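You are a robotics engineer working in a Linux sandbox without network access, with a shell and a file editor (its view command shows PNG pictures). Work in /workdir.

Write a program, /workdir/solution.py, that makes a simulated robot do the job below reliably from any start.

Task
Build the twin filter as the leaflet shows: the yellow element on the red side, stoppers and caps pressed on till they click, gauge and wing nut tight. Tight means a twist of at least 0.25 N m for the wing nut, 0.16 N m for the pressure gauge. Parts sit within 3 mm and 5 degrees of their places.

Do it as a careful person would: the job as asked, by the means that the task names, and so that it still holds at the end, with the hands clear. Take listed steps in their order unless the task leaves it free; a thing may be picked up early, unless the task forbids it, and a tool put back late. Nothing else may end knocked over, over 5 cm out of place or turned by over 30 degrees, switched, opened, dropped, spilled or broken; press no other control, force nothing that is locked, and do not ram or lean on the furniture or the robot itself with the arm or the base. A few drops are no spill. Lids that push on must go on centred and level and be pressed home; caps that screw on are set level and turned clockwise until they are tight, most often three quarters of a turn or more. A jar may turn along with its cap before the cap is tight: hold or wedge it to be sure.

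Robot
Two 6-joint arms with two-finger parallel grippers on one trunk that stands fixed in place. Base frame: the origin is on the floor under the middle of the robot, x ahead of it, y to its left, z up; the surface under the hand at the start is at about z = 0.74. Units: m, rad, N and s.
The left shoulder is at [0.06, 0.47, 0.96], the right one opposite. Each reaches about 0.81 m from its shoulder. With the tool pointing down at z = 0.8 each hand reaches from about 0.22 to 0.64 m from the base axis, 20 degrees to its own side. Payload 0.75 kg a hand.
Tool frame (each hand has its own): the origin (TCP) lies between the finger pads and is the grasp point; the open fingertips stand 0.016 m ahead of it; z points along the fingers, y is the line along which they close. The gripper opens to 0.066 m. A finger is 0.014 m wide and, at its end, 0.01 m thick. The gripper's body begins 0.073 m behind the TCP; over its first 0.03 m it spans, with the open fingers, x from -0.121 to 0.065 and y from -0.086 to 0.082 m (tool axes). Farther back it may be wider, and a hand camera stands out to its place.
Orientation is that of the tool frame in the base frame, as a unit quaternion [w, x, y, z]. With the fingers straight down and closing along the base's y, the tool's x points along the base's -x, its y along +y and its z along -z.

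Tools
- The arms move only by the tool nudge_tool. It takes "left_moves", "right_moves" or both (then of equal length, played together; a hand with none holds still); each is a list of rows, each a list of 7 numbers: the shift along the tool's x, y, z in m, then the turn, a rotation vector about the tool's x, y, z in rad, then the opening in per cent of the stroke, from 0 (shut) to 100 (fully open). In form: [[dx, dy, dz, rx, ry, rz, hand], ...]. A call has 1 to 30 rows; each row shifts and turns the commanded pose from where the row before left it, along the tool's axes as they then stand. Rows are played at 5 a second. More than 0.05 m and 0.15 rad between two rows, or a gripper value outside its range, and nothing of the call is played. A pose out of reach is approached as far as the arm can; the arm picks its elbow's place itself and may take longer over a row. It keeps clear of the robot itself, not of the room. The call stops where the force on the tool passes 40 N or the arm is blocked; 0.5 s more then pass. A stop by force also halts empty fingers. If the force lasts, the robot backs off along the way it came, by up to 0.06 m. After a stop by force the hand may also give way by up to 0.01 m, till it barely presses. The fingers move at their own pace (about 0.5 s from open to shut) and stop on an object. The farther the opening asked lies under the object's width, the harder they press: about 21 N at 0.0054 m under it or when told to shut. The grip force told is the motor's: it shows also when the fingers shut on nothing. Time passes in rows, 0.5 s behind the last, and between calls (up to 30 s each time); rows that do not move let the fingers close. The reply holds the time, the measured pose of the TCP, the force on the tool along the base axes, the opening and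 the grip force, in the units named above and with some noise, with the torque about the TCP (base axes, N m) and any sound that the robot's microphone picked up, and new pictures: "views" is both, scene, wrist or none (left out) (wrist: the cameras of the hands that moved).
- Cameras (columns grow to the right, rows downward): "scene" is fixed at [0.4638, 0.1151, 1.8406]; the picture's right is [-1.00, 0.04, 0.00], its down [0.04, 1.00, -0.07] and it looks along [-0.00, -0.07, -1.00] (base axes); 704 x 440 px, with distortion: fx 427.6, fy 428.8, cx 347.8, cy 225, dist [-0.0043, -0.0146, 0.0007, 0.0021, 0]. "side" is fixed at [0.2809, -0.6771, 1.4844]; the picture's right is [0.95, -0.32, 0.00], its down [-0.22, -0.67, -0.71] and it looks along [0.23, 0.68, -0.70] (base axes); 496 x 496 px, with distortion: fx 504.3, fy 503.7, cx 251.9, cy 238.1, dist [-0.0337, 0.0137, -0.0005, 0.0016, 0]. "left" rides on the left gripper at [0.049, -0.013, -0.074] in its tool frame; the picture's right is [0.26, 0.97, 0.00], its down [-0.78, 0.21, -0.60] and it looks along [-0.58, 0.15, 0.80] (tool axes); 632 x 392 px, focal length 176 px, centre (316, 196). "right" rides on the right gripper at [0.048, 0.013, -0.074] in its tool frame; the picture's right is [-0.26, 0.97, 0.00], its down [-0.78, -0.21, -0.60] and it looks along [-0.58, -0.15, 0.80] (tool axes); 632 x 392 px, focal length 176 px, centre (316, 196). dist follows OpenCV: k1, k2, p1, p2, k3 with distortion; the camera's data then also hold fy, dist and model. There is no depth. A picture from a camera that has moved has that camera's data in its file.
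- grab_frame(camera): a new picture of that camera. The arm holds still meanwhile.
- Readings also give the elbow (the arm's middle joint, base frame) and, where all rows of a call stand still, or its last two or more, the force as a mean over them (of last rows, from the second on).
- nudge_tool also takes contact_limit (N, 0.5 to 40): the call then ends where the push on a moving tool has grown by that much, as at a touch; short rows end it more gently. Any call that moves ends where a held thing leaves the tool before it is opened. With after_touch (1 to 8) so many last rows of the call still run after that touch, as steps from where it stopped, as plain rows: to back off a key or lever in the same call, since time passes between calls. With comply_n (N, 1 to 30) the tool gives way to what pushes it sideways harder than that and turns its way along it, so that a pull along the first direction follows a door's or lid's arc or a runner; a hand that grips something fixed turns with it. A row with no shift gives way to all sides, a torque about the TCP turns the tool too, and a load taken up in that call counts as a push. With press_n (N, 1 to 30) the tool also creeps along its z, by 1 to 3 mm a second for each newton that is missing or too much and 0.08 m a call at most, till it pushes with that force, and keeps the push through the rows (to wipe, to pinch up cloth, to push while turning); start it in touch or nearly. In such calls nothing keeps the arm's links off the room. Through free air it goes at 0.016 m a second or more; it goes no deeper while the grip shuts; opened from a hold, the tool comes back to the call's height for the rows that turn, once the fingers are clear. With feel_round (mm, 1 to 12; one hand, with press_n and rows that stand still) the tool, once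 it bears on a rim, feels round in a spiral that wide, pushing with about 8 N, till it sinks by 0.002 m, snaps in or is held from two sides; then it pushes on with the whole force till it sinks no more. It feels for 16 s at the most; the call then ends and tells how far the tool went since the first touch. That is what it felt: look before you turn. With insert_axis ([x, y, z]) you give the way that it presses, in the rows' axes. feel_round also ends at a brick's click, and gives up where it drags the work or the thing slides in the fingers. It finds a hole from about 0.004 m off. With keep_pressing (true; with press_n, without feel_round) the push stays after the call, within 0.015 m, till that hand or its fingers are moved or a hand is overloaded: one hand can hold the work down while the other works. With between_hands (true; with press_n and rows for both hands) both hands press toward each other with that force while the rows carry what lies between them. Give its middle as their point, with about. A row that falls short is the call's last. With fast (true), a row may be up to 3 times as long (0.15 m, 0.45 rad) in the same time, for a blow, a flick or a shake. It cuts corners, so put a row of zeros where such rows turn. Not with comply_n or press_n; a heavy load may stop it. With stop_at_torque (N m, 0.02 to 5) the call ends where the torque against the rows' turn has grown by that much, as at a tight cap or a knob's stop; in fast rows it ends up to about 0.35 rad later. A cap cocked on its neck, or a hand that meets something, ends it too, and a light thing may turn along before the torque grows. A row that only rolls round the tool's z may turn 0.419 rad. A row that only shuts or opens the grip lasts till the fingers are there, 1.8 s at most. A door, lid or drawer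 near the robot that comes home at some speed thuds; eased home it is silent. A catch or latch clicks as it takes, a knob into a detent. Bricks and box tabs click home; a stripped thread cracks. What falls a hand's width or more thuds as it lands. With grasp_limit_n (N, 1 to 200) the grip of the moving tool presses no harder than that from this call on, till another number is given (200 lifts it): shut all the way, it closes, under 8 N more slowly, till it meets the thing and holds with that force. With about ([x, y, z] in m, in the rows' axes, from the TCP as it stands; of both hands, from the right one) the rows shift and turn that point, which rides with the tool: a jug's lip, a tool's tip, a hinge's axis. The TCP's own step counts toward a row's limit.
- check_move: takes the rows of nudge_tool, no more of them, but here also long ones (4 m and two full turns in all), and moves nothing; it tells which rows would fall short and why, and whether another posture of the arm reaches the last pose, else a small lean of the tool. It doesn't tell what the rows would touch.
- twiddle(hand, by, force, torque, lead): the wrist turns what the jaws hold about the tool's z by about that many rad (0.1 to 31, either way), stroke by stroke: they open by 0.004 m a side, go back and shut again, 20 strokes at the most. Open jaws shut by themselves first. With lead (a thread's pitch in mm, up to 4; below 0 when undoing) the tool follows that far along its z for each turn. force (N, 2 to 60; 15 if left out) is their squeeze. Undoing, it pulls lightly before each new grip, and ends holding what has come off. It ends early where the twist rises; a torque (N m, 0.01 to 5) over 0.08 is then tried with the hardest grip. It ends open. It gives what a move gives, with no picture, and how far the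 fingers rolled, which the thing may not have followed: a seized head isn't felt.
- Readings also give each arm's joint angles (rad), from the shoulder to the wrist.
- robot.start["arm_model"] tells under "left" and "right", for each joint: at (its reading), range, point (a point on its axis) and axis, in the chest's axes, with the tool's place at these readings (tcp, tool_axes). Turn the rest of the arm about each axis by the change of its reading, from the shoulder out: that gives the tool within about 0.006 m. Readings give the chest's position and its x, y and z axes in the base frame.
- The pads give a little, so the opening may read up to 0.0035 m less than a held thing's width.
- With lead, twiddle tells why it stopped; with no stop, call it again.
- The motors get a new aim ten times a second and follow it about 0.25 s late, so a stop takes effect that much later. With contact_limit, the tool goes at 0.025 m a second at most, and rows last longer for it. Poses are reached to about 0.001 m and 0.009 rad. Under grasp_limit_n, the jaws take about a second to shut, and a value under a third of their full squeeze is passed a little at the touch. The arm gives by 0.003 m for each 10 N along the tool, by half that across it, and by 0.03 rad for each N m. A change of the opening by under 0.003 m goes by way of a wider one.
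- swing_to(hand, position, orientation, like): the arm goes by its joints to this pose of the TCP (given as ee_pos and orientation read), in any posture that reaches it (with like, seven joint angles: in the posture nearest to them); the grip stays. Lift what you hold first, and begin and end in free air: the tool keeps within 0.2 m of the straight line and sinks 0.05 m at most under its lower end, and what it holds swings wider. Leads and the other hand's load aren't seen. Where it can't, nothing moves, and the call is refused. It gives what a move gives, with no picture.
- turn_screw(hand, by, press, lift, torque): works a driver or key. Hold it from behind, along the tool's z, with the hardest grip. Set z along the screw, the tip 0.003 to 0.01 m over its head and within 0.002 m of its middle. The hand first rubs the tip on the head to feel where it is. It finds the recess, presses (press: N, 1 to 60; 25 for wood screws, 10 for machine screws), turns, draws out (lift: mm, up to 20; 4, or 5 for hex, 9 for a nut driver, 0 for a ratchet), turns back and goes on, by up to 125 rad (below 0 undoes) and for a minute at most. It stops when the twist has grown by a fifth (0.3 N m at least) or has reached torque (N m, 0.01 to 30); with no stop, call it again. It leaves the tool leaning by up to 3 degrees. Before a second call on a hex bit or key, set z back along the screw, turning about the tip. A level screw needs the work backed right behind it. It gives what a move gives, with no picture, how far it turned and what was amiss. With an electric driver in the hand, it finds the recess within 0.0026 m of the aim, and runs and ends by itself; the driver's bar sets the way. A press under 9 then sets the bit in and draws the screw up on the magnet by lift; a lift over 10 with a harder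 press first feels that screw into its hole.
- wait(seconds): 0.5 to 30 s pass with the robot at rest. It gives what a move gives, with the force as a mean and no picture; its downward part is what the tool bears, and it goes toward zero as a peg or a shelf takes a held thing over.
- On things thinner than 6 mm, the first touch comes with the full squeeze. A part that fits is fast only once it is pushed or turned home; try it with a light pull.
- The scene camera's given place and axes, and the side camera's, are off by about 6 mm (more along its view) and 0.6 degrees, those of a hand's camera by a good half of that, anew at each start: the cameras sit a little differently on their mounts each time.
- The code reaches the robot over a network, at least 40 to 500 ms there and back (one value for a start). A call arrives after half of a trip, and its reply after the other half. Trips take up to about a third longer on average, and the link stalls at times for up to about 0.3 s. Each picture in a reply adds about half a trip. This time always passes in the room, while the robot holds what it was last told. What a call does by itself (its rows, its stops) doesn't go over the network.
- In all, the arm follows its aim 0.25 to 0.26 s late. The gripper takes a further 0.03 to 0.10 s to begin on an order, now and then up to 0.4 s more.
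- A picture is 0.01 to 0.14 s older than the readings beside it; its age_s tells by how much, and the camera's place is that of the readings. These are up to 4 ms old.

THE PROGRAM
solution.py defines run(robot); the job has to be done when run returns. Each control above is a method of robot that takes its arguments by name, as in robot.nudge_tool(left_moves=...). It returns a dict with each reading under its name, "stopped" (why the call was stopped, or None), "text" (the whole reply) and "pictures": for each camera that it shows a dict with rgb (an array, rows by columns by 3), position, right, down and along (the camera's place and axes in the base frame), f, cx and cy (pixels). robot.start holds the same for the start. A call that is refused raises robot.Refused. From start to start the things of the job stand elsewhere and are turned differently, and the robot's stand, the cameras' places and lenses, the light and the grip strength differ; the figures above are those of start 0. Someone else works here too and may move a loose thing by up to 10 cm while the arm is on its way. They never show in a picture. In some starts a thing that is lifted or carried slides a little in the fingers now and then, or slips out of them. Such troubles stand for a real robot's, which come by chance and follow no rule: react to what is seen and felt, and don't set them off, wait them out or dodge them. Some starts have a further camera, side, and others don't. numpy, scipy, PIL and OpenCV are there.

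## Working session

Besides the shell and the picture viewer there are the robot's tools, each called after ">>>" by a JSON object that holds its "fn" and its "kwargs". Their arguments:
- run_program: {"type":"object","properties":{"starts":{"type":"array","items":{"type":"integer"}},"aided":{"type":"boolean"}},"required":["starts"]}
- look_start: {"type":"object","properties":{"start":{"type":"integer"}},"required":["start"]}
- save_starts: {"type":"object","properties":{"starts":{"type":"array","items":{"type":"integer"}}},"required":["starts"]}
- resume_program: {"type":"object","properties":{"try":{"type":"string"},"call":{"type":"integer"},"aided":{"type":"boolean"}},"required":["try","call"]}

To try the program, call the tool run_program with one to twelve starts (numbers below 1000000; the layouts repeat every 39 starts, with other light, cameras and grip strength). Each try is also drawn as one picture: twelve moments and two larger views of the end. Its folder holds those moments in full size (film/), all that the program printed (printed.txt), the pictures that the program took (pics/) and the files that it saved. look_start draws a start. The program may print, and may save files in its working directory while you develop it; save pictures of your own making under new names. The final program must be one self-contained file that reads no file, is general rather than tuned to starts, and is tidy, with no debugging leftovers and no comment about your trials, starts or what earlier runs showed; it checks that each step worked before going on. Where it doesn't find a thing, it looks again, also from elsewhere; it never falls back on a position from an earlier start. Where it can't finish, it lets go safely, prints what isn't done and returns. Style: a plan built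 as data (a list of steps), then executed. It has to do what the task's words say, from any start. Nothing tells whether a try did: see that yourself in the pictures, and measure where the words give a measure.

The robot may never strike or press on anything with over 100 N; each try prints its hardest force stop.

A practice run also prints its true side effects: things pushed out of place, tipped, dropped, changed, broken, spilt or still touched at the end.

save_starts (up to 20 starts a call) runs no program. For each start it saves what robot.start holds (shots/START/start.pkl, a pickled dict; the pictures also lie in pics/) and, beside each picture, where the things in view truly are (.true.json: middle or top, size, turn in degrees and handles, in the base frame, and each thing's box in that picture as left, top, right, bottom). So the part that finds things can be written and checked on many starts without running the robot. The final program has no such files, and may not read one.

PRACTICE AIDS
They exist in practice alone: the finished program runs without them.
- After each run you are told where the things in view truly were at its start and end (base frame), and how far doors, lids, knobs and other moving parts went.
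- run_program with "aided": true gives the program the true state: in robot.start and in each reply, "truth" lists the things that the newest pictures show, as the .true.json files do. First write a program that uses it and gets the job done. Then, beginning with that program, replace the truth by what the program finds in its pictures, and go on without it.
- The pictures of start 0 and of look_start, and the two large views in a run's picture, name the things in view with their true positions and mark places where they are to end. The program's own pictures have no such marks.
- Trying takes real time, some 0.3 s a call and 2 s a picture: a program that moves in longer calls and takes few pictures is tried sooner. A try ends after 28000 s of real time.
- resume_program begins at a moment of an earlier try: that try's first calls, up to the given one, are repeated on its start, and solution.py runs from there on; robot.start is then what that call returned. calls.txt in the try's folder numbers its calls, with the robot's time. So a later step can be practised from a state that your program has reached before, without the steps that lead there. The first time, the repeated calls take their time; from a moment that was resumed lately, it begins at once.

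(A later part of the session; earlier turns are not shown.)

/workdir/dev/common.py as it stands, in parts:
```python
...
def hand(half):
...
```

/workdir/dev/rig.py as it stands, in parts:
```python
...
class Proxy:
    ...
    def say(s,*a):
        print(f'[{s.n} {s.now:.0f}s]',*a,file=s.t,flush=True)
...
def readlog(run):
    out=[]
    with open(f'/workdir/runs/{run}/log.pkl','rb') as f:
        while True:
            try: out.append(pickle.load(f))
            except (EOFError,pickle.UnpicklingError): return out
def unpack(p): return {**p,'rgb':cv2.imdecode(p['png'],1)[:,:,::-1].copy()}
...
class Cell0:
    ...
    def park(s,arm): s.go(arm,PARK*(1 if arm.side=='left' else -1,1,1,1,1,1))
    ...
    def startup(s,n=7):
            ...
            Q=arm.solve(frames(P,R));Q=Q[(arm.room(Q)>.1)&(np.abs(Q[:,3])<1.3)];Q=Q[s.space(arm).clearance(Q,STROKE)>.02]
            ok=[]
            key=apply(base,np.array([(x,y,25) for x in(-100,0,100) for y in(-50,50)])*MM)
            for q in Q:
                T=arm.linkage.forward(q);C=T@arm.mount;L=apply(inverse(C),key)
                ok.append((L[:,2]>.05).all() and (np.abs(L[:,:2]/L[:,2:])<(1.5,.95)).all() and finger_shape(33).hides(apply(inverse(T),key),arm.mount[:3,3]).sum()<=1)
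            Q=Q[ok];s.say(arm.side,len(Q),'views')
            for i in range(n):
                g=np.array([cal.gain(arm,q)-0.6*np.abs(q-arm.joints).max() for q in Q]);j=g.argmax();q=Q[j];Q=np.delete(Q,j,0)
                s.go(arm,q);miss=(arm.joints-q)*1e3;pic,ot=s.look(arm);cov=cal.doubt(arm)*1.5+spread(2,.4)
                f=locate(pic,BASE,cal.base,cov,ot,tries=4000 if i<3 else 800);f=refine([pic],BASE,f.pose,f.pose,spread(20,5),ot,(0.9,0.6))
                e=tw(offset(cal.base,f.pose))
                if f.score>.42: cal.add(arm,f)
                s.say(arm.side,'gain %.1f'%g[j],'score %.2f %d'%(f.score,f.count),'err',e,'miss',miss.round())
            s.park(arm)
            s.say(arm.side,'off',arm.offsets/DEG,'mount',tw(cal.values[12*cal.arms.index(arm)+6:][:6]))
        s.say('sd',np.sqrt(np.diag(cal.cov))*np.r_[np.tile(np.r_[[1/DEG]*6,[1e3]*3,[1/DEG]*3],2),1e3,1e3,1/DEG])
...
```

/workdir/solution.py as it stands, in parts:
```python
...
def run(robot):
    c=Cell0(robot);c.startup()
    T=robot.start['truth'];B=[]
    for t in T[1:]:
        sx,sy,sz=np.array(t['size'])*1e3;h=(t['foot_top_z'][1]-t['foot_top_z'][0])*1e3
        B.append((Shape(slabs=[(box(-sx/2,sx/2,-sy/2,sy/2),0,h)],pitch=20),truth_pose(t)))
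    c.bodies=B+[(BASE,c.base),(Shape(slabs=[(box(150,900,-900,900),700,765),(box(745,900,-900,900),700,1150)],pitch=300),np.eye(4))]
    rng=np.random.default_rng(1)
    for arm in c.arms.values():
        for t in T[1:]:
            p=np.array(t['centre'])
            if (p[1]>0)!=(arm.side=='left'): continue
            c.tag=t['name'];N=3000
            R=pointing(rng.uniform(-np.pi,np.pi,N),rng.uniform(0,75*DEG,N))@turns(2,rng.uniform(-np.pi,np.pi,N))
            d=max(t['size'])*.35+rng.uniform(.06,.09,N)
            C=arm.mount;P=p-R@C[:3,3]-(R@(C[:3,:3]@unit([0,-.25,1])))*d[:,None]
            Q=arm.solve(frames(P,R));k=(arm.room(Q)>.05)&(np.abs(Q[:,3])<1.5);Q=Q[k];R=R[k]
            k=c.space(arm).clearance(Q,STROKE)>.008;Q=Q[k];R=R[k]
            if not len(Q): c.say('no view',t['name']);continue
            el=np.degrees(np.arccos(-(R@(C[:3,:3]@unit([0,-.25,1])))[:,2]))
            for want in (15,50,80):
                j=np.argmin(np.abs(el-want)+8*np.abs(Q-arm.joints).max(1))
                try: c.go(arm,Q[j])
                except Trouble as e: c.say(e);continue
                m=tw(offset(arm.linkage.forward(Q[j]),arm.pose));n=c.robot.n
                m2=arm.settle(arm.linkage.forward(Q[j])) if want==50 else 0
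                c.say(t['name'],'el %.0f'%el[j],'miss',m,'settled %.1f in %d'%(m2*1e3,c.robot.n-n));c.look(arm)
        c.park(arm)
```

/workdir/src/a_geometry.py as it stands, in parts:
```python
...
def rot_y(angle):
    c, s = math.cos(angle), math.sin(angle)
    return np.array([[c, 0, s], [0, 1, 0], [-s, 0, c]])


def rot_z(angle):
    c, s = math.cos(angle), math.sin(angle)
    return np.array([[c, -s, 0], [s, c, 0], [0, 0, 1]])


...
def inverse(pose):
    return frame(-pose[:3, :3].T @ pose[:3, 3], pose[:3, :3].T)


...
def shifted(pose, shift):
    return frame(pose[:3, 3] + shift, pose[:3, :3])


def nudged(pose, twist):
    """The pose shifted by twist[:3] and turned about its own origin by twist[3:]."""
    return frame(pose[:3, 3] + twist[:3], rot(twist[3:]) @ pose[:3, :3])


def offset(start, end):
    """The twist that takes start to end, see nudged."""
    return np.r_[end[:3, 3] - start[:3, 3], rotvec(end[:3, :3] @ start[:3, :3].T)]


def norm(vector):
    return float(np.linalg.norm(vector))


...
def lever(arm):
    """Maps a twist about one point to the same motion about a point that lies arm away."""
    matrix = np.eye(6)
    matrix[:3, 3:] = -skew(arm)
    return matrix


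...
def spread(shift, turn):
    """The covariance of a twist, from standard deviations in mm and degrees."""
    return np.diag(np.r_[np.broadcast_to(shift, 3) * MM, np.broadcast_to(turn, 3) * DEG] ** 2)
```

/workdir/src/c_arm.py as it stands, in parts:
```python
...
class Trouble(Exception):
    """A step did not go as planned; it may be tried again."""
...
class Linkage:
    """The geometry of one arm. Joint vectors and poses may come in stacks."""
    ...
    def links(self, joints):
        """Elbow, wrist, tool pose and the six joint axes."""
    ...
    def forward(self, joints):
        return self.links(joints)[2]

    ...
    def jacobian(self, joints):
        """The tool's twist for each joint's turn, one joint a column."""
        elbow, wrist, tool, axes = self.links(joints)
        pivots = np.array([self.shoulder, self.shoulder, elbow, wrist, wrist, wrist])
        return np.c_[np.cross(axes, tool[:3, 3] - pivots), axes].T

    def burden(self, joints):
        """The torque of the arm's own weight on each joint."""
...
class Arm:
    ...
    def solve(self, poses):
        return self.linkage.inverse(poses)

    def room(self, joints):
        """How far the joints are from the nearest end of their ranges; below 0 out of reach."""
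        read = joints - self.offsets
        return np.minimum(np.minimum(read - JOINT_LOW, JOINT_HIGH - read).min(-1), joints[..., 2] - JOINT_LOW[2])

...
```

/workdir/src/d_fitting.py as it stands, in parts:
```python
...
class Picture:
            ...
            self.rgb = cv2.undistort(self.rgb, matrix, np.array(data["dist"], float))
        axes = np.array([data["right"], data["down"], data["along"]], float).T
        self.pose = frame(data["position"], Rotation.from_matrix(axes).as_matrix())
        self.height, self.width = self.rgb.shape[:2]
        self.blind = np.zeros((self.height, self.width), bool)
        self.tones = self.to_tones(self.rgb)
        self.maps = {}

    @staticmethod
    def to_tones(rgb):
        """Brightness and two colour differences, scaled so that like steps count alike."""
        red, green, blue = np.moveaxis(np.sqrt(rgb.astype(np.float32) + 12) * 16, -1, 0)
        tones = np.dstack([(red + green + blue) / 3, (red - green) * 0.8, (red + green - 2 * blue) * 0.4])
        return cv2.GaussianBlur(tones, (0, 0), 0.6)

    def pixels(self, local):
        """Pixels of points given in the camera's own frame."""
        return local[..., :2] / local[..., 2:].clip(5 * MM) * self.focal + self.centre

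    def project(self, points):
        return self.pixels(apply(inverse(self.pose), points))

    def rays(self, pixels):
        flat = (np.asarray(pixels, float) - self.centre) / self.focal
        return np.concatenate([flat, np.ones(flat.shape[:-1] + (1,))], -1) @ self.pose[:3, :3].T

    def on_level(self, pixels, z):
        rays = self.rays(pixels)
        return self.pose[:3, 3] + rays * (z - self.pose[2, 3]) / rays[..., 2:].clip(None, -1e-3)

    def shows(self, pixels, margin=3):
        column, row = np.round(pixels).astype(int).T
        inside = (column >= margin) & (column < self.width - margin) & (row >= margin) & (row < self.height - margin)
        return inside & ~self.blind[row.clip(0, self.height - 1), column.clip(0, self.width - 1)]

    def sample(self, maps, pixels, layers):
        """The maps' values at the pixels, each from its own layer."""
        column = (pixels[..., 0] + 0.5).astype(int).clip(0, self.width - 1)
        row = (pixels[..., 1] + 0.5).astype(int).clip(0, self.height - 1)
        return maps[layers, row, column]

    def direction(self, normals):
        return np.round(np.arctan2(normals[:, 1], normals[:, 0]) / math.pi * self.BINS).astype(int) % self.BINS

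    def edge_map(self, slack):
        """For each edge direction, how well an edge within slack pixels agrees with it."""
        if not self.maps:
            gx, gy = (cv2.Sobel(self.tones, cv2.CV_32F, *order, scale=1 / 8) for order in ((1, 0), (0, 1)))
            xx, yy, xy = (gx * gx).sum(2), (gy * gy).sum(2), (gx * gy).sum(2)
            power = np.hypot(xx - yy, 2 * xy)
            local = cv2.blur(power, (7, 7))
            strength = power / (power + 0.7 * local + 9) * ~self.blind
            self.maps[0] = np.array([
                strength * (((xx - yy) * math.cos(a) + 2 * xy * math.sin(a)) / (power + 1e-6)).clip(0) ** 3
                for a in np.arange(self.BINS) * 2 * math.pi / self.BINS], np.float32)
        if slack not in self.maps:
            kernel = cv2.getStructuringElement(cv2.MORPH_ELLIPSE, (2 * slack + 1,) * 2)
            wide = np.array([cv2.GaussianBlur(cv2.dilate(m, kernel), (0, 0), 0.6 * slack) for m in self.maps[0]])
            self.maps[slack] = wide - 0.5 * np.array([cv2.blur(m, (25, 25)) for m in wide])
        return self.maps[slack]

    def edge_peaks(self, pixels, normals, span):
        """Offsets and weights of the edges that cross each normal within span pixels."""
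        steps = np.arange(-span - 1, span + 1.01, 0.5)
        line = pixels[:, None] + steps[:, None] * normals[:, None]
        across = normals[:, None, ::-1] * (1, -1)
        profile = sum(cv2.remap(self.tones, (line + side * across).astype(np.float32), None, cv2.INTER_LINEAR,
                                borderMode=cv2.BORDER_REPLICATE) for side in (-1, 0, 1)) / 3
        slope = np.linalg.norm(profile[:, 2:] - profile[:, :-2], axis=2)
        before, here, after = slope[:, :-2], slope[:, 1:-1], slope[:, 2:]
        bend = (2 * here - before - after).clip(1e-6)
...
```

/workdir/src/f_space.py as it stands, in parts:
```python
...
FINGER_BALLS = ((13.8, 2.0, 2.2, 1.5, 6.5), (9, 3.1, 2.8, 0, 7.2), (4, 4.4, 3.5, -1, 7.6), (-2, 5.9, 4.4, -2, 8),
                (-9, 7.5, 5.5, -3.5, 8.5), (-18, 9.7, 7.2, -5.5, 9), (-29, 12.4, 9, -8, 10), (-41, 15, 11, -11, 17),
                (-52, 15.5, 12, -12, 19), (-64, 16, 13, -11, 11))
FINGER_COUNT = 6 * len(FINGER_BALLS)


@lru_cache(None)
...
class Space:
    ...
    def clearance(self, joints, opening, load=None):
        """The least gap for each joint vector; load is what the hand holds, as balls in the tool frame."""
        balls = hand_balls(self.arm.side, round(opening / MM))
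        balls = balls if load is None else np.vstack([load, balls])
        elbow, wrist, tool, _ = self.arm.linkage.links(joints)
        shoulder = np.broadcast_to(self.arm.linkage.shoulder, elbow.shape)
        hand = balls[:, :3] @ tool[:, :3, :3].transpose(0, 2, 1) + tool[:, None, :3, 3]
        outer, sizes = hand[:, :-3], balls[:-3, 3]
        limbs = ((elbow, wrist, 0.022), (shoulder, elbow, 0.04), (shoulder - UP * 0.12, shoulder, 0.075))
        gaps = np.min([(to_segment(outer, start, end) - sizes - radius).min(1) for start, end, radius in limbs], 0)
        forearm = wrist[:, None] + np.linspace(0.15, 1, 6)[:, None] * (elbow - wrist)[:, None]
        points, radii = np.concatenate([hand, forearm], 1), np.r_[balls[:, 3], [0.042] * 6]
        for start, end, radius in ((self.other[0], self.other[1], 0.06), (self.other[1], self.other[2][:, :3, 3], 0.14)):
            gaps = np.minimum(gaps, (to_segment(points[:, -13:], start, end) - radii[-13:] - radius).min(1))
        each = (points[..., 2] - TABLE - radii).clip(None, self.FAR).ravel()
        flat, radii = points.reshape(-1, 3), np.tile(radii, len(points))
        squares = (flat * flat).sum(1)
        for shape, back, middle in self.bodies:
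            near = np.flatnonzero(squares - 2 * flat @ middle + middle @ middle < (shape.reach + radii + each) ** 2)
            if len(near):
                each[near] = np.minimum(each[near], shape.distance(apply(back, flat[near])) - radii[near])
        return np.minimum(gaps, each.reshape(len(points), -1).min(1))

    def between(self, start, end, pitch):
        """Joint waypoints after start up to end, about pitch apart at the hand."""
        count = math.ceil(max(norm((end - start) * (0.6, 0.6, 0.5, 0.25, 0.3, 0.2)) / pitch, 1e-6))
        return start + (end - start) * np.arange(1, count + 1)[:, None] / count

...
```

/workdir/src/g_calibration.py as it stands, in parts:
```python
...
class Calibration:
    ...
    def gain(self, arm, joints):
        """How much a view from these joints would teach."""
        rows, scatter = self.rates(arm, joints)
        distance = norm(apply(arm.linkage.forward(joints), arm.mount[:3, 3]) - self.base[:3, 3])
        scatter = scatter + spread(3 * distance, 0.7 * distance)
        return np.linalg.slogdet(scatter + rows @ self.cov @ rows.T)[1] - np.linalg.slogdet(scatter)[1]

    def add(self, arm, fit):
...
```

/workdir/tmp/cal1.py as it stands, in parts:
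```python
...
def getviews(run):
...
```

```bash
cd /workdir && python3 - <<'E'
p='src/f_space.py';s=open(p).read()
i=s.index('    def between(');
s=s[:i]+'''    @staticmethod
    def between(start, end, pitch):
        """Joint waypoints after start up to end, about pitch apart at the hand."""
        count = math.ceil(max(norm((end - start) * JOINT_SWEEP) / pitch, 1e-6))
        return start + (end - start) * np.arange(1, count + 1)[:, None] / count

    def route(self, goal, opening, load=None):
        """Joint waypoints from where the arm stands to the goal, round whatever is in the way."""
        start, rng = self.arm.joints, np.random.default_rng(0)
        stops = []
        for pose in self.arm.linkage.forward(np.array([start, goal])):
            ways = [UP * 0.04, UP * 0.1, UP * 0.18, -0.05 * pose[:3, 2], UP * 0.05 - 0.1 * pose[:3, 2]]
            ways += list(UP * 0.1 + rng.normal(size=(6, 3)) * 0.05)
            stops += [self.arm.solve(shifted(pose, way)) for way in ways]
        for share in np.tile((0.0, 0.5, 1.0), 8):
            stops.append(start + share * (goal - start) - (0, rng.uniform(0, 0.9), 0, 0, 0, 0)
                         + rng.normal(size=6) * (0.1, 0.05, 0.3, 0.2, 0.3, 0.3))
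        stops = np.array(stops)
        stops = stops[self.arm.room(stops) > 0]
        gaps = self.clearance(stops, opening, load)
        for margin in (0.022, 0.012, 0.005):
            path = self.search(np.vstack([start, goal, stops[gaps > margin / 2]]), opening, load, margin)
            if path is not None:
                return path
        raise Trouble(f"the {self.arm.side} arm finds no free way")

    def search(self, stops, opening, load, margin):
        """The shortest chain of stops from the first to the second that keeps the margin."""
        ends = self.arm.linkage.forward(stops[:2])[:, :3, 3]
        least = self.clearance(stops[:2], opening, load) - 1.5 * MM

        def free(path):
            away = np.linalg.norm(self.arm.linkage.forward(path)[:, None, :3, 3] - ends, axis=2)
            needed = (least + away * margin / 0.12).min(1).clip(None, margin)
            return all((self.clearance(path[part], opening, load) >= needed[part]).all()
                       for part in (slice(None, None, 4), slice(None)))

        costs, checked = np.linalg.norm((stops[:, None] - stops) * JOINT_SWEEP, axis=2) + 0.05, set()
        for _ in range(80):
            total, towards_goal = dijkstra(costs, indices=1, return_predecessors=True)
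            if not np.isfinite(total[0]):
                break
            order = [0]
            while order[-1] != 1:
                order.append(towards_goal[order[-1]])
            legs = list(zip(order, order[1:]))
            for a, b in legs:
                if (a, b) not in checked and not free(self.between(stops[a], stops[b], 0.012)):
                    costs[a, b] = costs[b, a] = np.inf
                    break
                checked.add((a, b))
            else:
                return np.vstack([self.between(stops[a], stops[b], 0.04) for a, b in legs])
        return None
'''
s=s.replace("FINGER_COUNT = 6 * len(FINGER_BALLS)\n","FINGER_COUNT = 6 * len(FINGER_BALLS)\nJOINT_SWEEP = np.array([0.6, 0.6, 0.5, 0.25, 0.3, 0.2])\n")
s=s.replace("gaps = np.min([(to_segment","gaps = 3 * np.min([(to_segment")
open(p,'w').write(s)
s=open('solution.py').read()
s=s.replace("c.startup()","c.startup(16)").replace("700,765","700,750").replace("rng.uniform(.06,.09,N)","rng.uniform(.085,.115,N)").replace("        c.park(arm)","        try: c.park(arm)\n        except Trouble as e: c.say(e)").replace("if want==50 else","if want==51 else")
open('solution.py','w').write(s)
s=open('dev/rig.py').read()
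s=s.replace("cal.gain(arm,q)-0.6*","cal.gain(arm,q)+(rng.uniform(0,3) if i>5 else 0)-0.6*")
open('dev/rig.py','w').write(s)
E
```

```text
(no output)
```

>>> {"fn": "run_program", "kwargs": {"starts": [3,11,5,29], "aided": true}}

```text
start 3: the program ran to its end; ended at 429 s after 172 calls; force stops 0; side effects: none; picture: runs/008_start3/film.png
truly, at the start (base frame, m): filter base middle [0.47, -0.05, 0.832], turned -90.0 degrees; seal ring middle [0.452, 0.331, 0.742], turned -91.0 degrees; yellow filter element middle [0.358, -0.036, 0.777], turned -119.0 degrees; polished tube middle [0.642, 0.246, 0.797], turned 69.0 degrees; tube lid middle [0.545, -0.316, 0.755], turned 77.0 degrees; seal ring middle [0.645, 0.119, 0.742], turned 116.0 degrees; white filter element middle [0.549, 0.322, 0.777], turned -102.0 degrees; polished tube middle [0.687, -0.024, 0.797], turned 87.0 degrees; tube lid middle [0.629, -0.21, 0.755], turned 22.0 degrees; blue yoke middle [0.528, -0.451, 0.751], turned 169.0 degrees; green stopper middle [0.446, 0.217, 0.762], turned 96.0 degrees; red port cap middle [0.523, -0.416, 0.749], turned 74.0 degrees; green stopper middle [0.324, -0.104, 0.753], turned -152.0 degrees; blue port cap middle [0.701, -0.226, 0.749], turned 133.0 degrees; wing nut middle [0.408, -0.409, 0.762], turned 70.0 degrees; pressure gauge middle [0.327, -0.446, 0.757], turned -98.0 degrees
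truly, at the end (base frame, m): filter base middle [0.47, -0.05, 0.832], turned -90.0 degrees; seal ring middle [0.452, 0.331, 0.742], turned -91.0 degrees; yellow filter element middle [0.358, -0.036, 0.777], turned -119.0 degrees; polished tube middle [0.573, 0.224, 0.765], turned 159.0 degrees; tube lid middle [0.545, -0.316, 0.755], turned 77.0 degrees; seal ring middle [0.645, 0.119, 0.742], turned 116.0 degrees; white filter element middle [0.549, 0.322, 0.777], turned -102.0 degrees; polished tube middle [0.687, -0.024, 0.797], turned 87.0 degrees; tube lid middle [0.629, -0.21, 0.755], turned 22.0 degrees; blue yoke middle [0.528, -0.451, 0.751], turned 169.0 degrees; green stopper middle [0.446, 0.217, 0.762], turned 96.0 degrees; red port cap middle [0.523, -0.416, 0.749], turned 74.0 degrees; green stopper middle [0.324, -0.104, 0.753], turned -152.0 degrees; blue port cap middle [0.701, -0.226, 0.749], turned 133.0 degrees; wing nut middle [0.408, -0.409, 0.762], turned 70.0 degrees; pressure gauge middle [0.327, -0.446, 0.757], turned -98.0 degrees

start 11: the program ran to its end; ended at 398 s after 172 calls; force stops 0; side effects: none; picture: runs/008_start11/film.png
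truly, at the start (base frame, m): filter base middle [0.375, -0.011, 0.832], turned -86.0 degrees; seal ring middle [0.299, 0.358, 0.742], turned 49.0 degrees; yellow filter element middle [0.585, 0.209, 0.777], turned -158.0 degrees; polished tube middle [0.625, 0.113, 0.797], turned 155.0 degrees; tube lid middle [0.562, -0.175, 0.755], turned 82.0 degrees; seal ring middle [0.44, 0.388, 0.742], turned 29.0 degrees; white filter element middle [0.481, 0.247, 0.777], turned 8.0 degrees; polished tube middle [0.634, 0.002, 0.797], turned -120.0 degrees; tube lid middle [0.523, -0.085, 0.755], turned -90.0 degrees; blue yoke middle [0.412, -0.321, 0.763], turned 103.0 degrees; green stopper middle [0.561, 0.337, 0.753], turned -69.0 degrees; red port cap middle [0.608, -0.062, 0.749], turned 175.0 degrees; green stopper middle [0.489, 0.157, 0.753], turned -46.0 degrees; blue port cap middle [0.498, 0.054, 0.749], turned 15.0 degrees; wing nut middle [0.525, -0.317, 0.753], turned -76.0 degrees; pressure gauge middle [0.584, -0.256, 0.757], turned -23.0 degrees
truly, at the end (base frame, m): filter base middle [0.375, -0.011, 0.832], turned -86.0 degrees; seal ring middle [0.299, 0.358, 0.742], turned 49.0 degrees; yellow filter element middle [0.585, 0.209, 0.777], turned -158.0 degrees; polished tube middle [0.625, 0.113, 0.797], turned 155.0 degrees; tube lid middle [0.562, -0.175, 0.755], turned 82.0 degrees; seal ring middle [0.44, 0.388, 0.742], turned 29.0 degrees; white filter element middle [0.481, 0.247, 0.777], turned 8.0 degrees; polished tube middle [0.634, 0.002, 0.797], turned -120.0 degrees; tube lid middle [0.523, -0.085, 0.755], turned -90.0 degrees; blue yoke middle [0.412, -0.321, 0.763], turned 103.0 degrees; green stopper middle [0.561, 0.337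, 0.753], turned -69.0 degrees; red port cap middle [0.608, -0.062, 0.749], turned 175.0 degrees; green stopper middle [0.489, 0.157, 0.753], turned -46.0 degrees; blue port cap middle [0.498, 0.054, 0.749], turned 15.0 degrees; wing nut middle [0.525, -0.317, 0.753], turned -76.0 degrees; pressure gauge middle [0.584, -0.256, 0.757], turned -23.0 degrees

start 5: the program ran to its end; ended at 409 s after 173 calls; force stops 1, the hardest at 62 N; side effects: none; picture: runs/008_start5/film.png
truly, at the start (base frame, m): filter base middle [0.43, -0.016, 0.832], turned -6.0 degrees; seal ring middle [0.279, 0.391, 0.748], turned 46.0 degrees; yellow filter element middle [0.49, 0.229, 0.777], turned 128.0 degrees; polished tube middle [0.586, 0.123, 0.797], turned 149.0 degrees; tube lid middle [0.513, -0.146, 0.755], turned 11.0 degrees; seal ring middle [0.382, 0.203, 0.748], turned 17.0 degrees; white filter element middle [0.254, 0.04, 0.777], turned 44.0 degrees; polished tube middle [0.472, -0.227, 0.797], turned -96.0 degrees; tube lid middle [0.631, -0.263, 0.755], turned -77.0 degrees; blue yoke middle [0.231, -0.307, 0.746], turned 88.0 degrees; green stopper middle [0.575, 0.306, 0.753], turned -126.0 degrees; red port cap middle [0.585, -0.139, 0.749], turned -51.0 degrees; green stopper middle [0.443, 0.377, 0.753], turned 31.0 degrees; blue port cap middle [0.642, -0.186, 0.749], turned -145.0 degrees; wing nut middle [0.372, -0.352, 0.753], turned -121.0 degrees; pressure gauge middle [0.361, -0.145, 0.766], turned 116.0 degrees
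truly, at the end (base frame, m): filter base middle [0.43, -0.016, 0.832], turned -6.0 degrees; seal ring middle [0.279, 0.391, 0.748], turned 46.0 degrees; yellow filter element middle [0.49, 0.229, 0.777], turned 128.0 degrees; polished tube middle [0.586, 0.123, 0.797], turned 149.0 degrees; tube lid middle [0.513, -0.146, 0.755], turned 11.0 degrees; seal ring middle [0.382, 0.203, 0.748], turned 17.0 degrees; white filter element middle [0.254, 0.04, 0.777], turned 44.0 degrees; polished tube middle [0.584, -0.345, 0.797], turned -75.0 degrees; tube lid middle [0.636, -0.264, 0.755], turned -78.0 degrees; blue yoke middle [0.231, -0.307, 0.746], turned 88.0 degrees; green stopper middle [0.575, 0.306, 0.753], turned -126.0 degrees; red port cap middle [0.585, -0.139, 0.749], turned -51.0 degrees; green stopper middle [0.443, 0.377, 0.753], turned 31.0 degrees; blue port cap middle [0.642, -0.186, 0.749], turned -145.0 degrees; wing nut middle [0.372, -0.352, 0.753], turned -121.0 degrees; pressure gauge middle [0.361, -0.145, 0.766], turned 116.0 degrees

start 29: the program ran to its end; ended at 395 s after 165 calls; force stops 0; side effects: none; picture: runs/008_start29/film.png
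truly, at the start (base frame, m): filter base middle [0.398, 0.015, 0.832], turned -89.0 degrees; seal ring middle [0.575, 0.318, 0.742], turned -31.0 degrees; yellow filter element middle [0.594, 0.166, 0.777], turned 46.0 degrees; polished tube middle [0.56, 0.084, 0.797], turned -113.0 degrees; tube lid middle [0.533, -0.177, 0.755], turned -68.0 degrees; seal ring middle [0.348, 0.385, 0.742], turned -139.0 degrees; white filter element middle [0.499, 0.239, 0.777], turned -47.0 degrees; polished tube middle [0.528, -0.039, 0.797], turned -152.0 degrees; tube lid middle [0.537, -0.387, 0.755], turned 10.0 degrees; blue yoke middle [0.389, -0.358, 0.755], turned -78.0 degrees; green stopper middle [0.524, 0.173, 0.753], turned 150.0 degrees; red port cap middle [0.612, -0.017, 0.749], turned -108.0 degrees; green stopper middle [0.279, -0.046, 0.753], turned -106.0 degrees; blue port cap middle [0.617, -0.221, 0.749], turned 139.0 degrees; wing nut middle [0.312, -0.405, 0.749], turned 171.0 degrees; pressure gauge middle [0.516, -0.271, 0.757], turned -71.0 degrees
truly, at the end (base frame, m): filter base middle [0.398, 0.015, 0.832], turned -89.0 degrees; seal ring middle [0.575, 0.318, 0.742], turned -31.0 degrees; yellow filter element middle [0.594, 0.166, 0.777], turned 46.0 degrees; polished tube middle [0.56, 0.084, 0.797], turned -113.0 degrees; tube lid middle [0.533, -0.177, 0.755], turned -68.0 degrees; seal ring middle [0.348, 0.385, 0.742], turned -139.0 degrees; white filter element middle [0.499, 0.239, 0.777], turned -47.0 degrees; polished tube middle [0.528, -0.039, 0.797], turned -152.0 degrees; tube lid middle [0.537, -0.387, 0.755], turned 10.0 degrees; blue yoke middle [0.389, -0.358, 0.755], turned -78.0 degrees; green stopper middle [0.524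, 0.173, 0.753], turned 150.0 degrees; red port cap middle [0.612, -0.017, 0.749], turned -108.0 degrees; green stopper middle [0.279, -0.046, 0.753], turned -106.0 degrees; blue port cap middle [0.617, -0.221, 0.749], turned 139.0 degrees; wing nut middle [0.312, -0.405, 0.749], turned 171.0 degrees; pressure gauge middle [0.516, -0.271, 0.757], turned -71.0 degrees
```

```bash
cd /workdir && grep -h -v "gain\| el [0-9]" runs/008_start5/log.txt runs/008_start3/log.txt | cut -c1-330; cat > tmp/dbg.py <<'E'
import sys; sys.path[:0]=['dev']
from rig import *
for run in ['008_start3','008_start5']:
    L=readlog(run);prev={}
    for i,e in enumerate(L):
        for t in e['reply'].get('truth',[]) or []:
            if t['name']=='polished tube':
                if not any(np.abs(np.array(t['centre'])-p).max()<.003 for p in prev.get('t',[])):
                    prev.setdefault('t',[]).append(np.array(t['centre']));print(run,i,e['call'],e['ctx'].get('tag'),t['centre'],t['tilt'])
    for i,e in enumerate(L[1:],1):
        if e['call']=='nudge_tool':
            h=[k for k in e['args'] if 'moves' in k][0][:-6];c=e['ctx'][h];lk=Linkage(np.array([.06,.47 if h=='left' else -.47,.96]))
            rd=np.array(e['reply'][h+'_joint angles'])[[0,1,3,4,5,6]]*([-1,1,1,-1,1,-1] if h=='left' else 1);aim=lk.inverse(c['cmd'])
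            if np.abs(aim-rd).max()>.06: print(run,i,h,len(e['args'][h+'_moves']),'from',c['read'],'aim',aim,'read',rd)
E
python3 tmp/dbg.py
```

```text
[5 14s] base 0.6677044210176413 [ 0.    0.   12.77 -0.13 -0.65 -0.  ]
[5 14s] left 110 views
[40 102s] left off [-0.43  0.45  0.17  2.51  0.22 -0.03] mount [-3.56 -1.5  -1.8  -0.22 -0.28  0.04]
[40 102s] right 133 views
[76 185s] right off [ 1.61  0.66 -0.33 -2.97 -1.4  -1.47] mount [-3.43 -3.6   3.85  0.07  0.15 -0.01]
[76 185s] sd [0.05 0.08 0.1  0.04 0.06 0.4  0.33 0.44 0.36 0.05 0.05 0.39 0.05 0.1  0.11 0.04 0.06 0.4  0.38 0.43 0.39 0.05 0.06 0.39 0.41 0.42 0.05]
[76 185s] base vs truth [0.57 3.92 0.   0.   0.   0.52]
[155 365s] TEXT ['stopped in row 4 (right hand): the force on the tool passed its limit at 62 N (the readings are from after the stop); the commanded pose is now the measured one']
[155 365s] the right arm was stopped: stopped in row 4 (right hand): the force on the tool passed its limit at 62 N (the readings are from after the stop); the commanded pose is now the measured one
[5 14s] base 0.658627543716106 [ 0.    0.    2.45 -0.09 -0.51  0.  ]
[5 14s] left 102 views
[39 105s] left off [-0.91  0.14 -0.37  1.7   0.46 -2.7 ] mount [ 3.68 -0.1   2.16 -0.11 -0.03 -0.1 ]
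[39 105s] right 134 views
[74 190s] right off [-1.74  0.13 -0.28  3.44  3.76  1.03] mount [-1.76 -0.93  0.89 -0.29  0.78  0.04]
[74 190s] sd [0.04 0.11 0.12 0.04 0.06 0.4  0.42 0.52 0.53 0.06 0.07 0.39 0.05 0.09 0.11 0.04 0.05 0.4  0.32 0.42 0.36 0.05 0.05 0.39 0.44 0.45 0.06]
[74 190s] base vs truth [-4.64 -1.85  0.    0.    0.   -0.69]
008_start3 0 start None [0.642, 0.246, 0.797] 0
008_start3 0 start None [0.687, -0.024, 0.797] 0
008_start3 81 nudge_tool polished tube [0.592, 0.199, 0.797] 0
008_start3 83 nudge_tool polished tube [0.595, 0.2, 0.799] 3
008_start3 85 nudge_tool polished tube [0.576, 0.223, 0.765] 90
008_start3 86 grab_frame polished tube [0.583, 0.221, 0.765] 90
008_start3 87 nudge_tool seal ring [0.595, 0.216, 0.765] 90
008_start3 93 nudge_tool white filter element [0.573, 0.224, 0.765] 90
008_start5 0 start None [0.586, 0.123, 0.797] 0
008_start5 0 start None [0.472, -0.227, 0.797] 0
008_start5 122 nudge_tool tube lid [0.561, -0.235, 0.797] 0
008_start5 135 nudge_tool tube lid [0.574, -0.249, 0.798] 1
008_start5 136 nudge_tool tube lid [0.578, -0.25, 0.799] 4
008_start5 138 nudge_tool tube lid [0.583, -0.344, 0.797] 0
008_start5 155 right 4 from [0.28 0.8  1.08 0.64 0.79 2.02] aim [0.27 0.86 1.29 0.87 0.56 1.73] read [0.28 0.78 1.22 0.81 0.63 1.82]
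```

```bash
cd /workdir
python3 tmp/cal1.py 008_start3 008_start5 008_start11 008_start29 | grep "plain\|base" | cut -c1-200
```

```text
008_start3 left 16 plain chi 99 rms [1.5804 1.2219 1.6677 0.2665 0.3295 0.1699] off [-0.6887  0.1309 -0.3457  1.7059  0.4674 -2.6614] [ 3.7397  0.1343  2.0494 -0.1049 -0.0313 -0.0853]
008_start3 left 16 base chi 41 rms [0.8095 0.8061 0.7217 0.1291 0.2053 0.1192] [ 0.0446  0.1372  1.2532  0.2473 -0.6849 -0.2261] 
008_start3 right 20 plain chi 477 rms [2.5595 2.8264 1.6752 0.4421 0.4223 0.5522] off [-1.8751  0.4631 -0.9994  3.2854  3.7486  0.4003] [-2.1475 -1.1937  2.0343 -0.1197  0.9419  0.0196]
008_start3 right 20 base chi 78 rms [1.1325 0.7251 0.8514 0.156  0.3114 0.1791] [-1.0985 -0.3528  0.5491 -0.2608 -0.0872 -0.7274] 
008_start5 left 16 plain chi 146 rms [0.9829 1.5385 1.6475 0.1594 0.1598 0.0822] off [-0.7641  0.8112 -0.3771  2.532   0.2364  0.0228] [-4.1941 -1.416  -1.1058 -0.2222 -0.2285  0.0389]
008_start5 left 16 base chi 50 rms [0.796  0.8982 0.7382 0.1669 0.117  0.0953] [-0.5806  0.7535  0.5384 -0.045   0.2904  0.1574] 
008_start5 right 17 plain chi 218 rms [2.4311 1.711  1.8627 0.3468 0.4263 0.3488] off [ 1.3743  0.3193  0.235  -2.9489 -1.484  -1.3886] [-3.2988 -3.1925  3.0496  0.0269  0.1408 -0.0007]
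008_start5 right 17 base chi 77 rms [0.4851 0.9172 1.2223 0.2392 0.1417 0.1378] [0.5438 0.1832 1.0567 0.4803 0.123  0.2306] 
008_start11 left 17 plain chi 156 rms [1.7195 0.9926 1.2055 0.1572 0.338  0.2101] off [-1.9823  0.4208 -0.0129  4.9755 -1.4518 -0.4263] [-3.8879  1.4465  8.4114 -0.1789 -0.0836 -0.017 ]
008_start11 left 17 base chi 58 rms [0.6078 0.6922 0.8426 0.1462 0.1436 0.1192] [ 0.1343  0.3017  1.0552 -0.2738  0.2105 -0.2425] 
008_start11 right 16 plain chi 459 rms [2.8463 2.2792 1.8032 0.339  0.3961 0.3147] off [-0.1362 -0.2367  0.5474  2.1944 -2.3484 -3.3069] [ 3.1657  3.7316 -8.3401  0.052  -0.0258 -0.1282]
008_start11 right 16 base chi 54 rms [0.8849 0.5235 0.5638 0.1147 0.1814 0.1136] [ 0.9573  0.8678  0.8438 -0.0914 -0.2803  0.6485] 
008_start29 left 20 plain chi 218 rms [0.971  1.0588 1.7128 0.2975 0.4231 0.1511] off [-1.0085  0.3616 -0.2555  1.7357 -0.8056 -2.0723] [-3.1323 -4.4802 -2.4561  0.1581  0.1526  0.0271]
008_start29 left 20 base chi 84 rms [0.9051 0.5149 1.175  0.1684 0.2706 0.1507] [ 0.4752 -0.3495  1.3322 -0.1341 -0.2854 -0.0786] 
008_start29 right 24 plain chi 344 rms [1.8496 2.2652 2.0117 0.4172 0.4337 0.3173] off [-0.3259 -0.2957  0.6187  1.2397 -0.6962  3.6344] [ 2.2449  3.5838  6.2858  0.1341 -0.3188  0.0481]
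008_start29 right 24 base chi 192 rms [2.3294 1.8918 2.1367 0.3367 0.2947 0.3315] [ 0.452   0.0118  1.3263  0.1026 -0.297   0.2514] 
```

```bash
cd /workdir && cat > tmp/cal2.py <<'E'
import sys; sys.path[:0]=['dev','tmp']
from cal1 import *
from scipy.optimize import minimize
DZ=.004
def system(run,h):
    B,V,A=getviews(run);B=shifted(B,UP*DZ);lk,mo=A[h];W=V[h];x=np.zeros(12)
    for it in range(3):
        cols={};Y=[];C=[];Js=[]
        for v in W:
            q=v['read']+x[:6];el,wr,T,ax=lk.links(q);M=nudged(mo,x[6:]);P=T@M@v['seen'];b=B[:3,3];J=lever(b-T[:3,3]);JJ=J@lk.jacobian(q);g=lk.burden(q)
            R1=rot_z(q[0])@rot_y(q[1]);R2=R1@rot_y(q[2]);R3=R2@rot_z(q[3]);R4=R3@rot_y(q[4])
            sh=lambda R:np.r_[R,np.zeros_like(R)];tr=lambda R,p:lever(b-p)@np.r_[np.zeros_like(R),R]
            cam=T@M;ray=b-cam[:3,3];al=cam[:3,2]
            c=dict(off=JJ*DEG,mpos=sh(T[:3,:3])*MM,mrot=tr(T[:3,:3],cam[:3,3])*DEG,rootxy=sh(np.eye(3)[:,:2])*MM,rootz=sh(np.eye(3)[:,2:])*MM,roottilt=tr(np.eye(3)[:,:2],lk.shoulder)*DEG,
              upper=sh(R1[:,2:])*MM,fore=sh(R2[:,2:])*MM,lat=sh(np.c_[R1[:,1],rot_z(q[0])[:,0],R2[:,0],R3[:,0],R3[:,1],R4[:,0]])*MM,
              skew=np.c_[tr(rot_z(q[0])[:,:1],lk.shoulder),tr(R1[:,[0,2]],el),tr(R2[:,:1],wr),tr(R3[:,:1],wr),tr(R4[:,:1],wr)]*DEG,
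              sag=JJ*g/STIFFNESS,sag2=JJ*g*.01,flop=JJ*np.tanh(g/.02)*DEG,dirn=JJ*v['sense']*DEG,gain=JJ*(q-[0,0,1.3,0,1.3,0])*DEG,ecc=np.c_[JJ*np.sin(q),JJ*np.cos(q)]*DEG,ecc2=np.c_[JJ*np.sin(2*q),JJ*np.cos(2*q)]*DEG,
              scale=sh(ray[:,None])*.01,basexy=sh(np.eye(3)[:,:2])*MM,baseyaw=tr(np.eye(3)[:,2:],b)*DEG)
            for k in c: cols.setdefault(k,[]).append(c[k])
            Y.append(offset(P,B)+np.c_[c['off']/DEG,c['mpos']/MM,c['mrot']/DEG]@x);C.append(v['cov']);Js.append(J)
        cols={k:np.vstack(c) for k,c in cols.items()};Y=np.concatenate(Y)
        from scipy.linalg import block_diag
        N=dict(fit=block_diag(*C),npos=block_diag(*[J@spread(1,0)@J.T for J in Js]),nrot=block_diag(*[J@spread(0,1)@J.T for J in Js]))
        H=np.c_[cols['off']/DEG,cols['mpos']/MM,cols['mrot']/DEG];S=np.diag(np.r_[[2*DEG]*6,[4*MM]*3,[.4*DEG]*3]**2);K=N['fit']+.25*N['npos']+.01*N['nrot']+H@S@H.T+sum(cols[k]@cols[k].T*s**2 for k,s in dict(rootxy=3,rootz=3,roottilt=.4).items())
        x=S@H.T@np.linalg.solve(K,Y)
    return cols,N,Y
SY=[system(f'008_start{k}',h) for k in (3,5,11,29) for h in SIDES if (k,h)!=(29,'right')]
G=[({k:c@c.T for k,c in cols.items()}|N,Y) for cols,N,Y in SY]
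init=dict(off=2,mpos=3,mrot=.3,rootxy=2,rootz=2,roottilt=.3,upper=1,fore=1,lat=.5,skew=.1,sag=.2,sag2=.1,flop=.1,dirn=.1,gain=.2,ecc=.2,ecc2=.1,scale=.2,fit=1,npos=.3,nrot=.05)
keys=list(init)
def nll(l):
    f=0;g=np.zeros(len(keys))
    for M,Y in G:
        K=sum(M[k]*np.exp(2*a) for k,a in zip(keys,l))+M['basexy']*.09+M['baseyaw']*.09;Ki=np.linalg.inv(K);al=Ki@Y
        f+=.5*Y@al+.5*np.linalg.slogdet(K)[1];D=Ki-np.outer(al,al);g+=[np.sum(D*M[k])*np.exp(2*a) for k,a in zip(keys,l)]
    return f,g
r=minimize(nll,np.log(list(init.values())),jac=True,method='L-BFGS-B')
for i,k in enumerate(keys):
    l=r.x.copy();l[i]=-12 if k!='fit' else l[i];print(k,'%.3f'%np.exp(r.x[i]),'drop costs %.1f'%(nll(l)[0]-r.fun))
sg=dict(zip(keys,np.exp(r.x)))
for (cols,N,Y),(M,_) in zip(SY,G):
    al=np.linalg.solve(sum(M[k]*s*s for k,s in sg.items())+M['basexy']*.09+M['baseyaw']*.09,Y)
    print(*[f'{k} {sg[k]**2*cols[k].T@al}' for k in ('rootxy','rootz','roottilt','upper','fore','sag','sag2','flop','scale') if sg[k]>.02])
E
python3 tmp/cal2.py
```

```text
off 1.674 drop costs 24945.4
mpos 3.110 drop costs 975.1
mrot 0.277 drop costs 378.1
rootxy 3.903 drop costs 96.7
rootz 0.002 drop costs -0.0
roottilt 0.332 drop costs 141.3
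upper 0.001 drop costs -0.0
fore 0.678 drop costs 1.7
lat 0.202 drop costs 0.6
skew 0.000 drop costs -0.0
sag 0.000 drop costs 0.0
sag2 0.000 drop costs 0.0
flop 0.025 drop costs 2.1
dirn 0.036 drop costs 24.8
gain 0.000 drop costs 0.0
ecc 0.000 drop costs -0.0
ecc2 0.000 drop costs -0.0
scale 0.144 drop costs 3.6
fit 0.556 drop costs 0.0
npos 0.356 drop costs 33.5
nrot 0.091 drop costs 113.3
rootxy [ 0.4809 -1.2939] roottilt [-0.2032  0.715 ] fore [0.0986] flop [ 0.     -0.0001 -0.0001  0.0078  0.016   0.0129] scale [-0.0085]
rootxy [ 8.348  -1.5929] roottilt [0.2474 0.1422] fore [-0.3169] flop [ 0.     -0.     -0.0001  0.0096 -0.0216  0.0112] scale [0.1519]
rootxy [ 2.7952 -3.0129] roottilt [ 0.2093 -0.1536] fore [-0.2333] flop [ 0.      0.      0.     -0.0174  0.0254  0.0107] scale [0.0486]
rootxy [-3.0113  1.8089] roottilt [-0.5094 -0.1143] fore [-0.9593] flop [ 0.      0.     -0.0001 -0.0055 -0.0387  0.0096] scale [0.0475]
rootxy [-1.9129 -3.4385] roottilt [ 0.3775 -0.1258] fore [-0.6031] flop [ 0.      0.     -0.      0.0122 -0.0049  0.0132] scale [0.1006]
rootxy [-6.657  -1.9282] roottilt [0.0533 0.3208] fore [-0.2543] flop [ 0.     -0.     -0.0001 -0.009  -0.0067 -0.0119] scale [0.0396]
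rootxy [-1.495   0.3997] roottilt [0.2039 0.3728] fore [-0.5846] flop [ 0.     -0.0001 -0.0001  0.0236  0.0105  0.0075] scale [0.2273]
```

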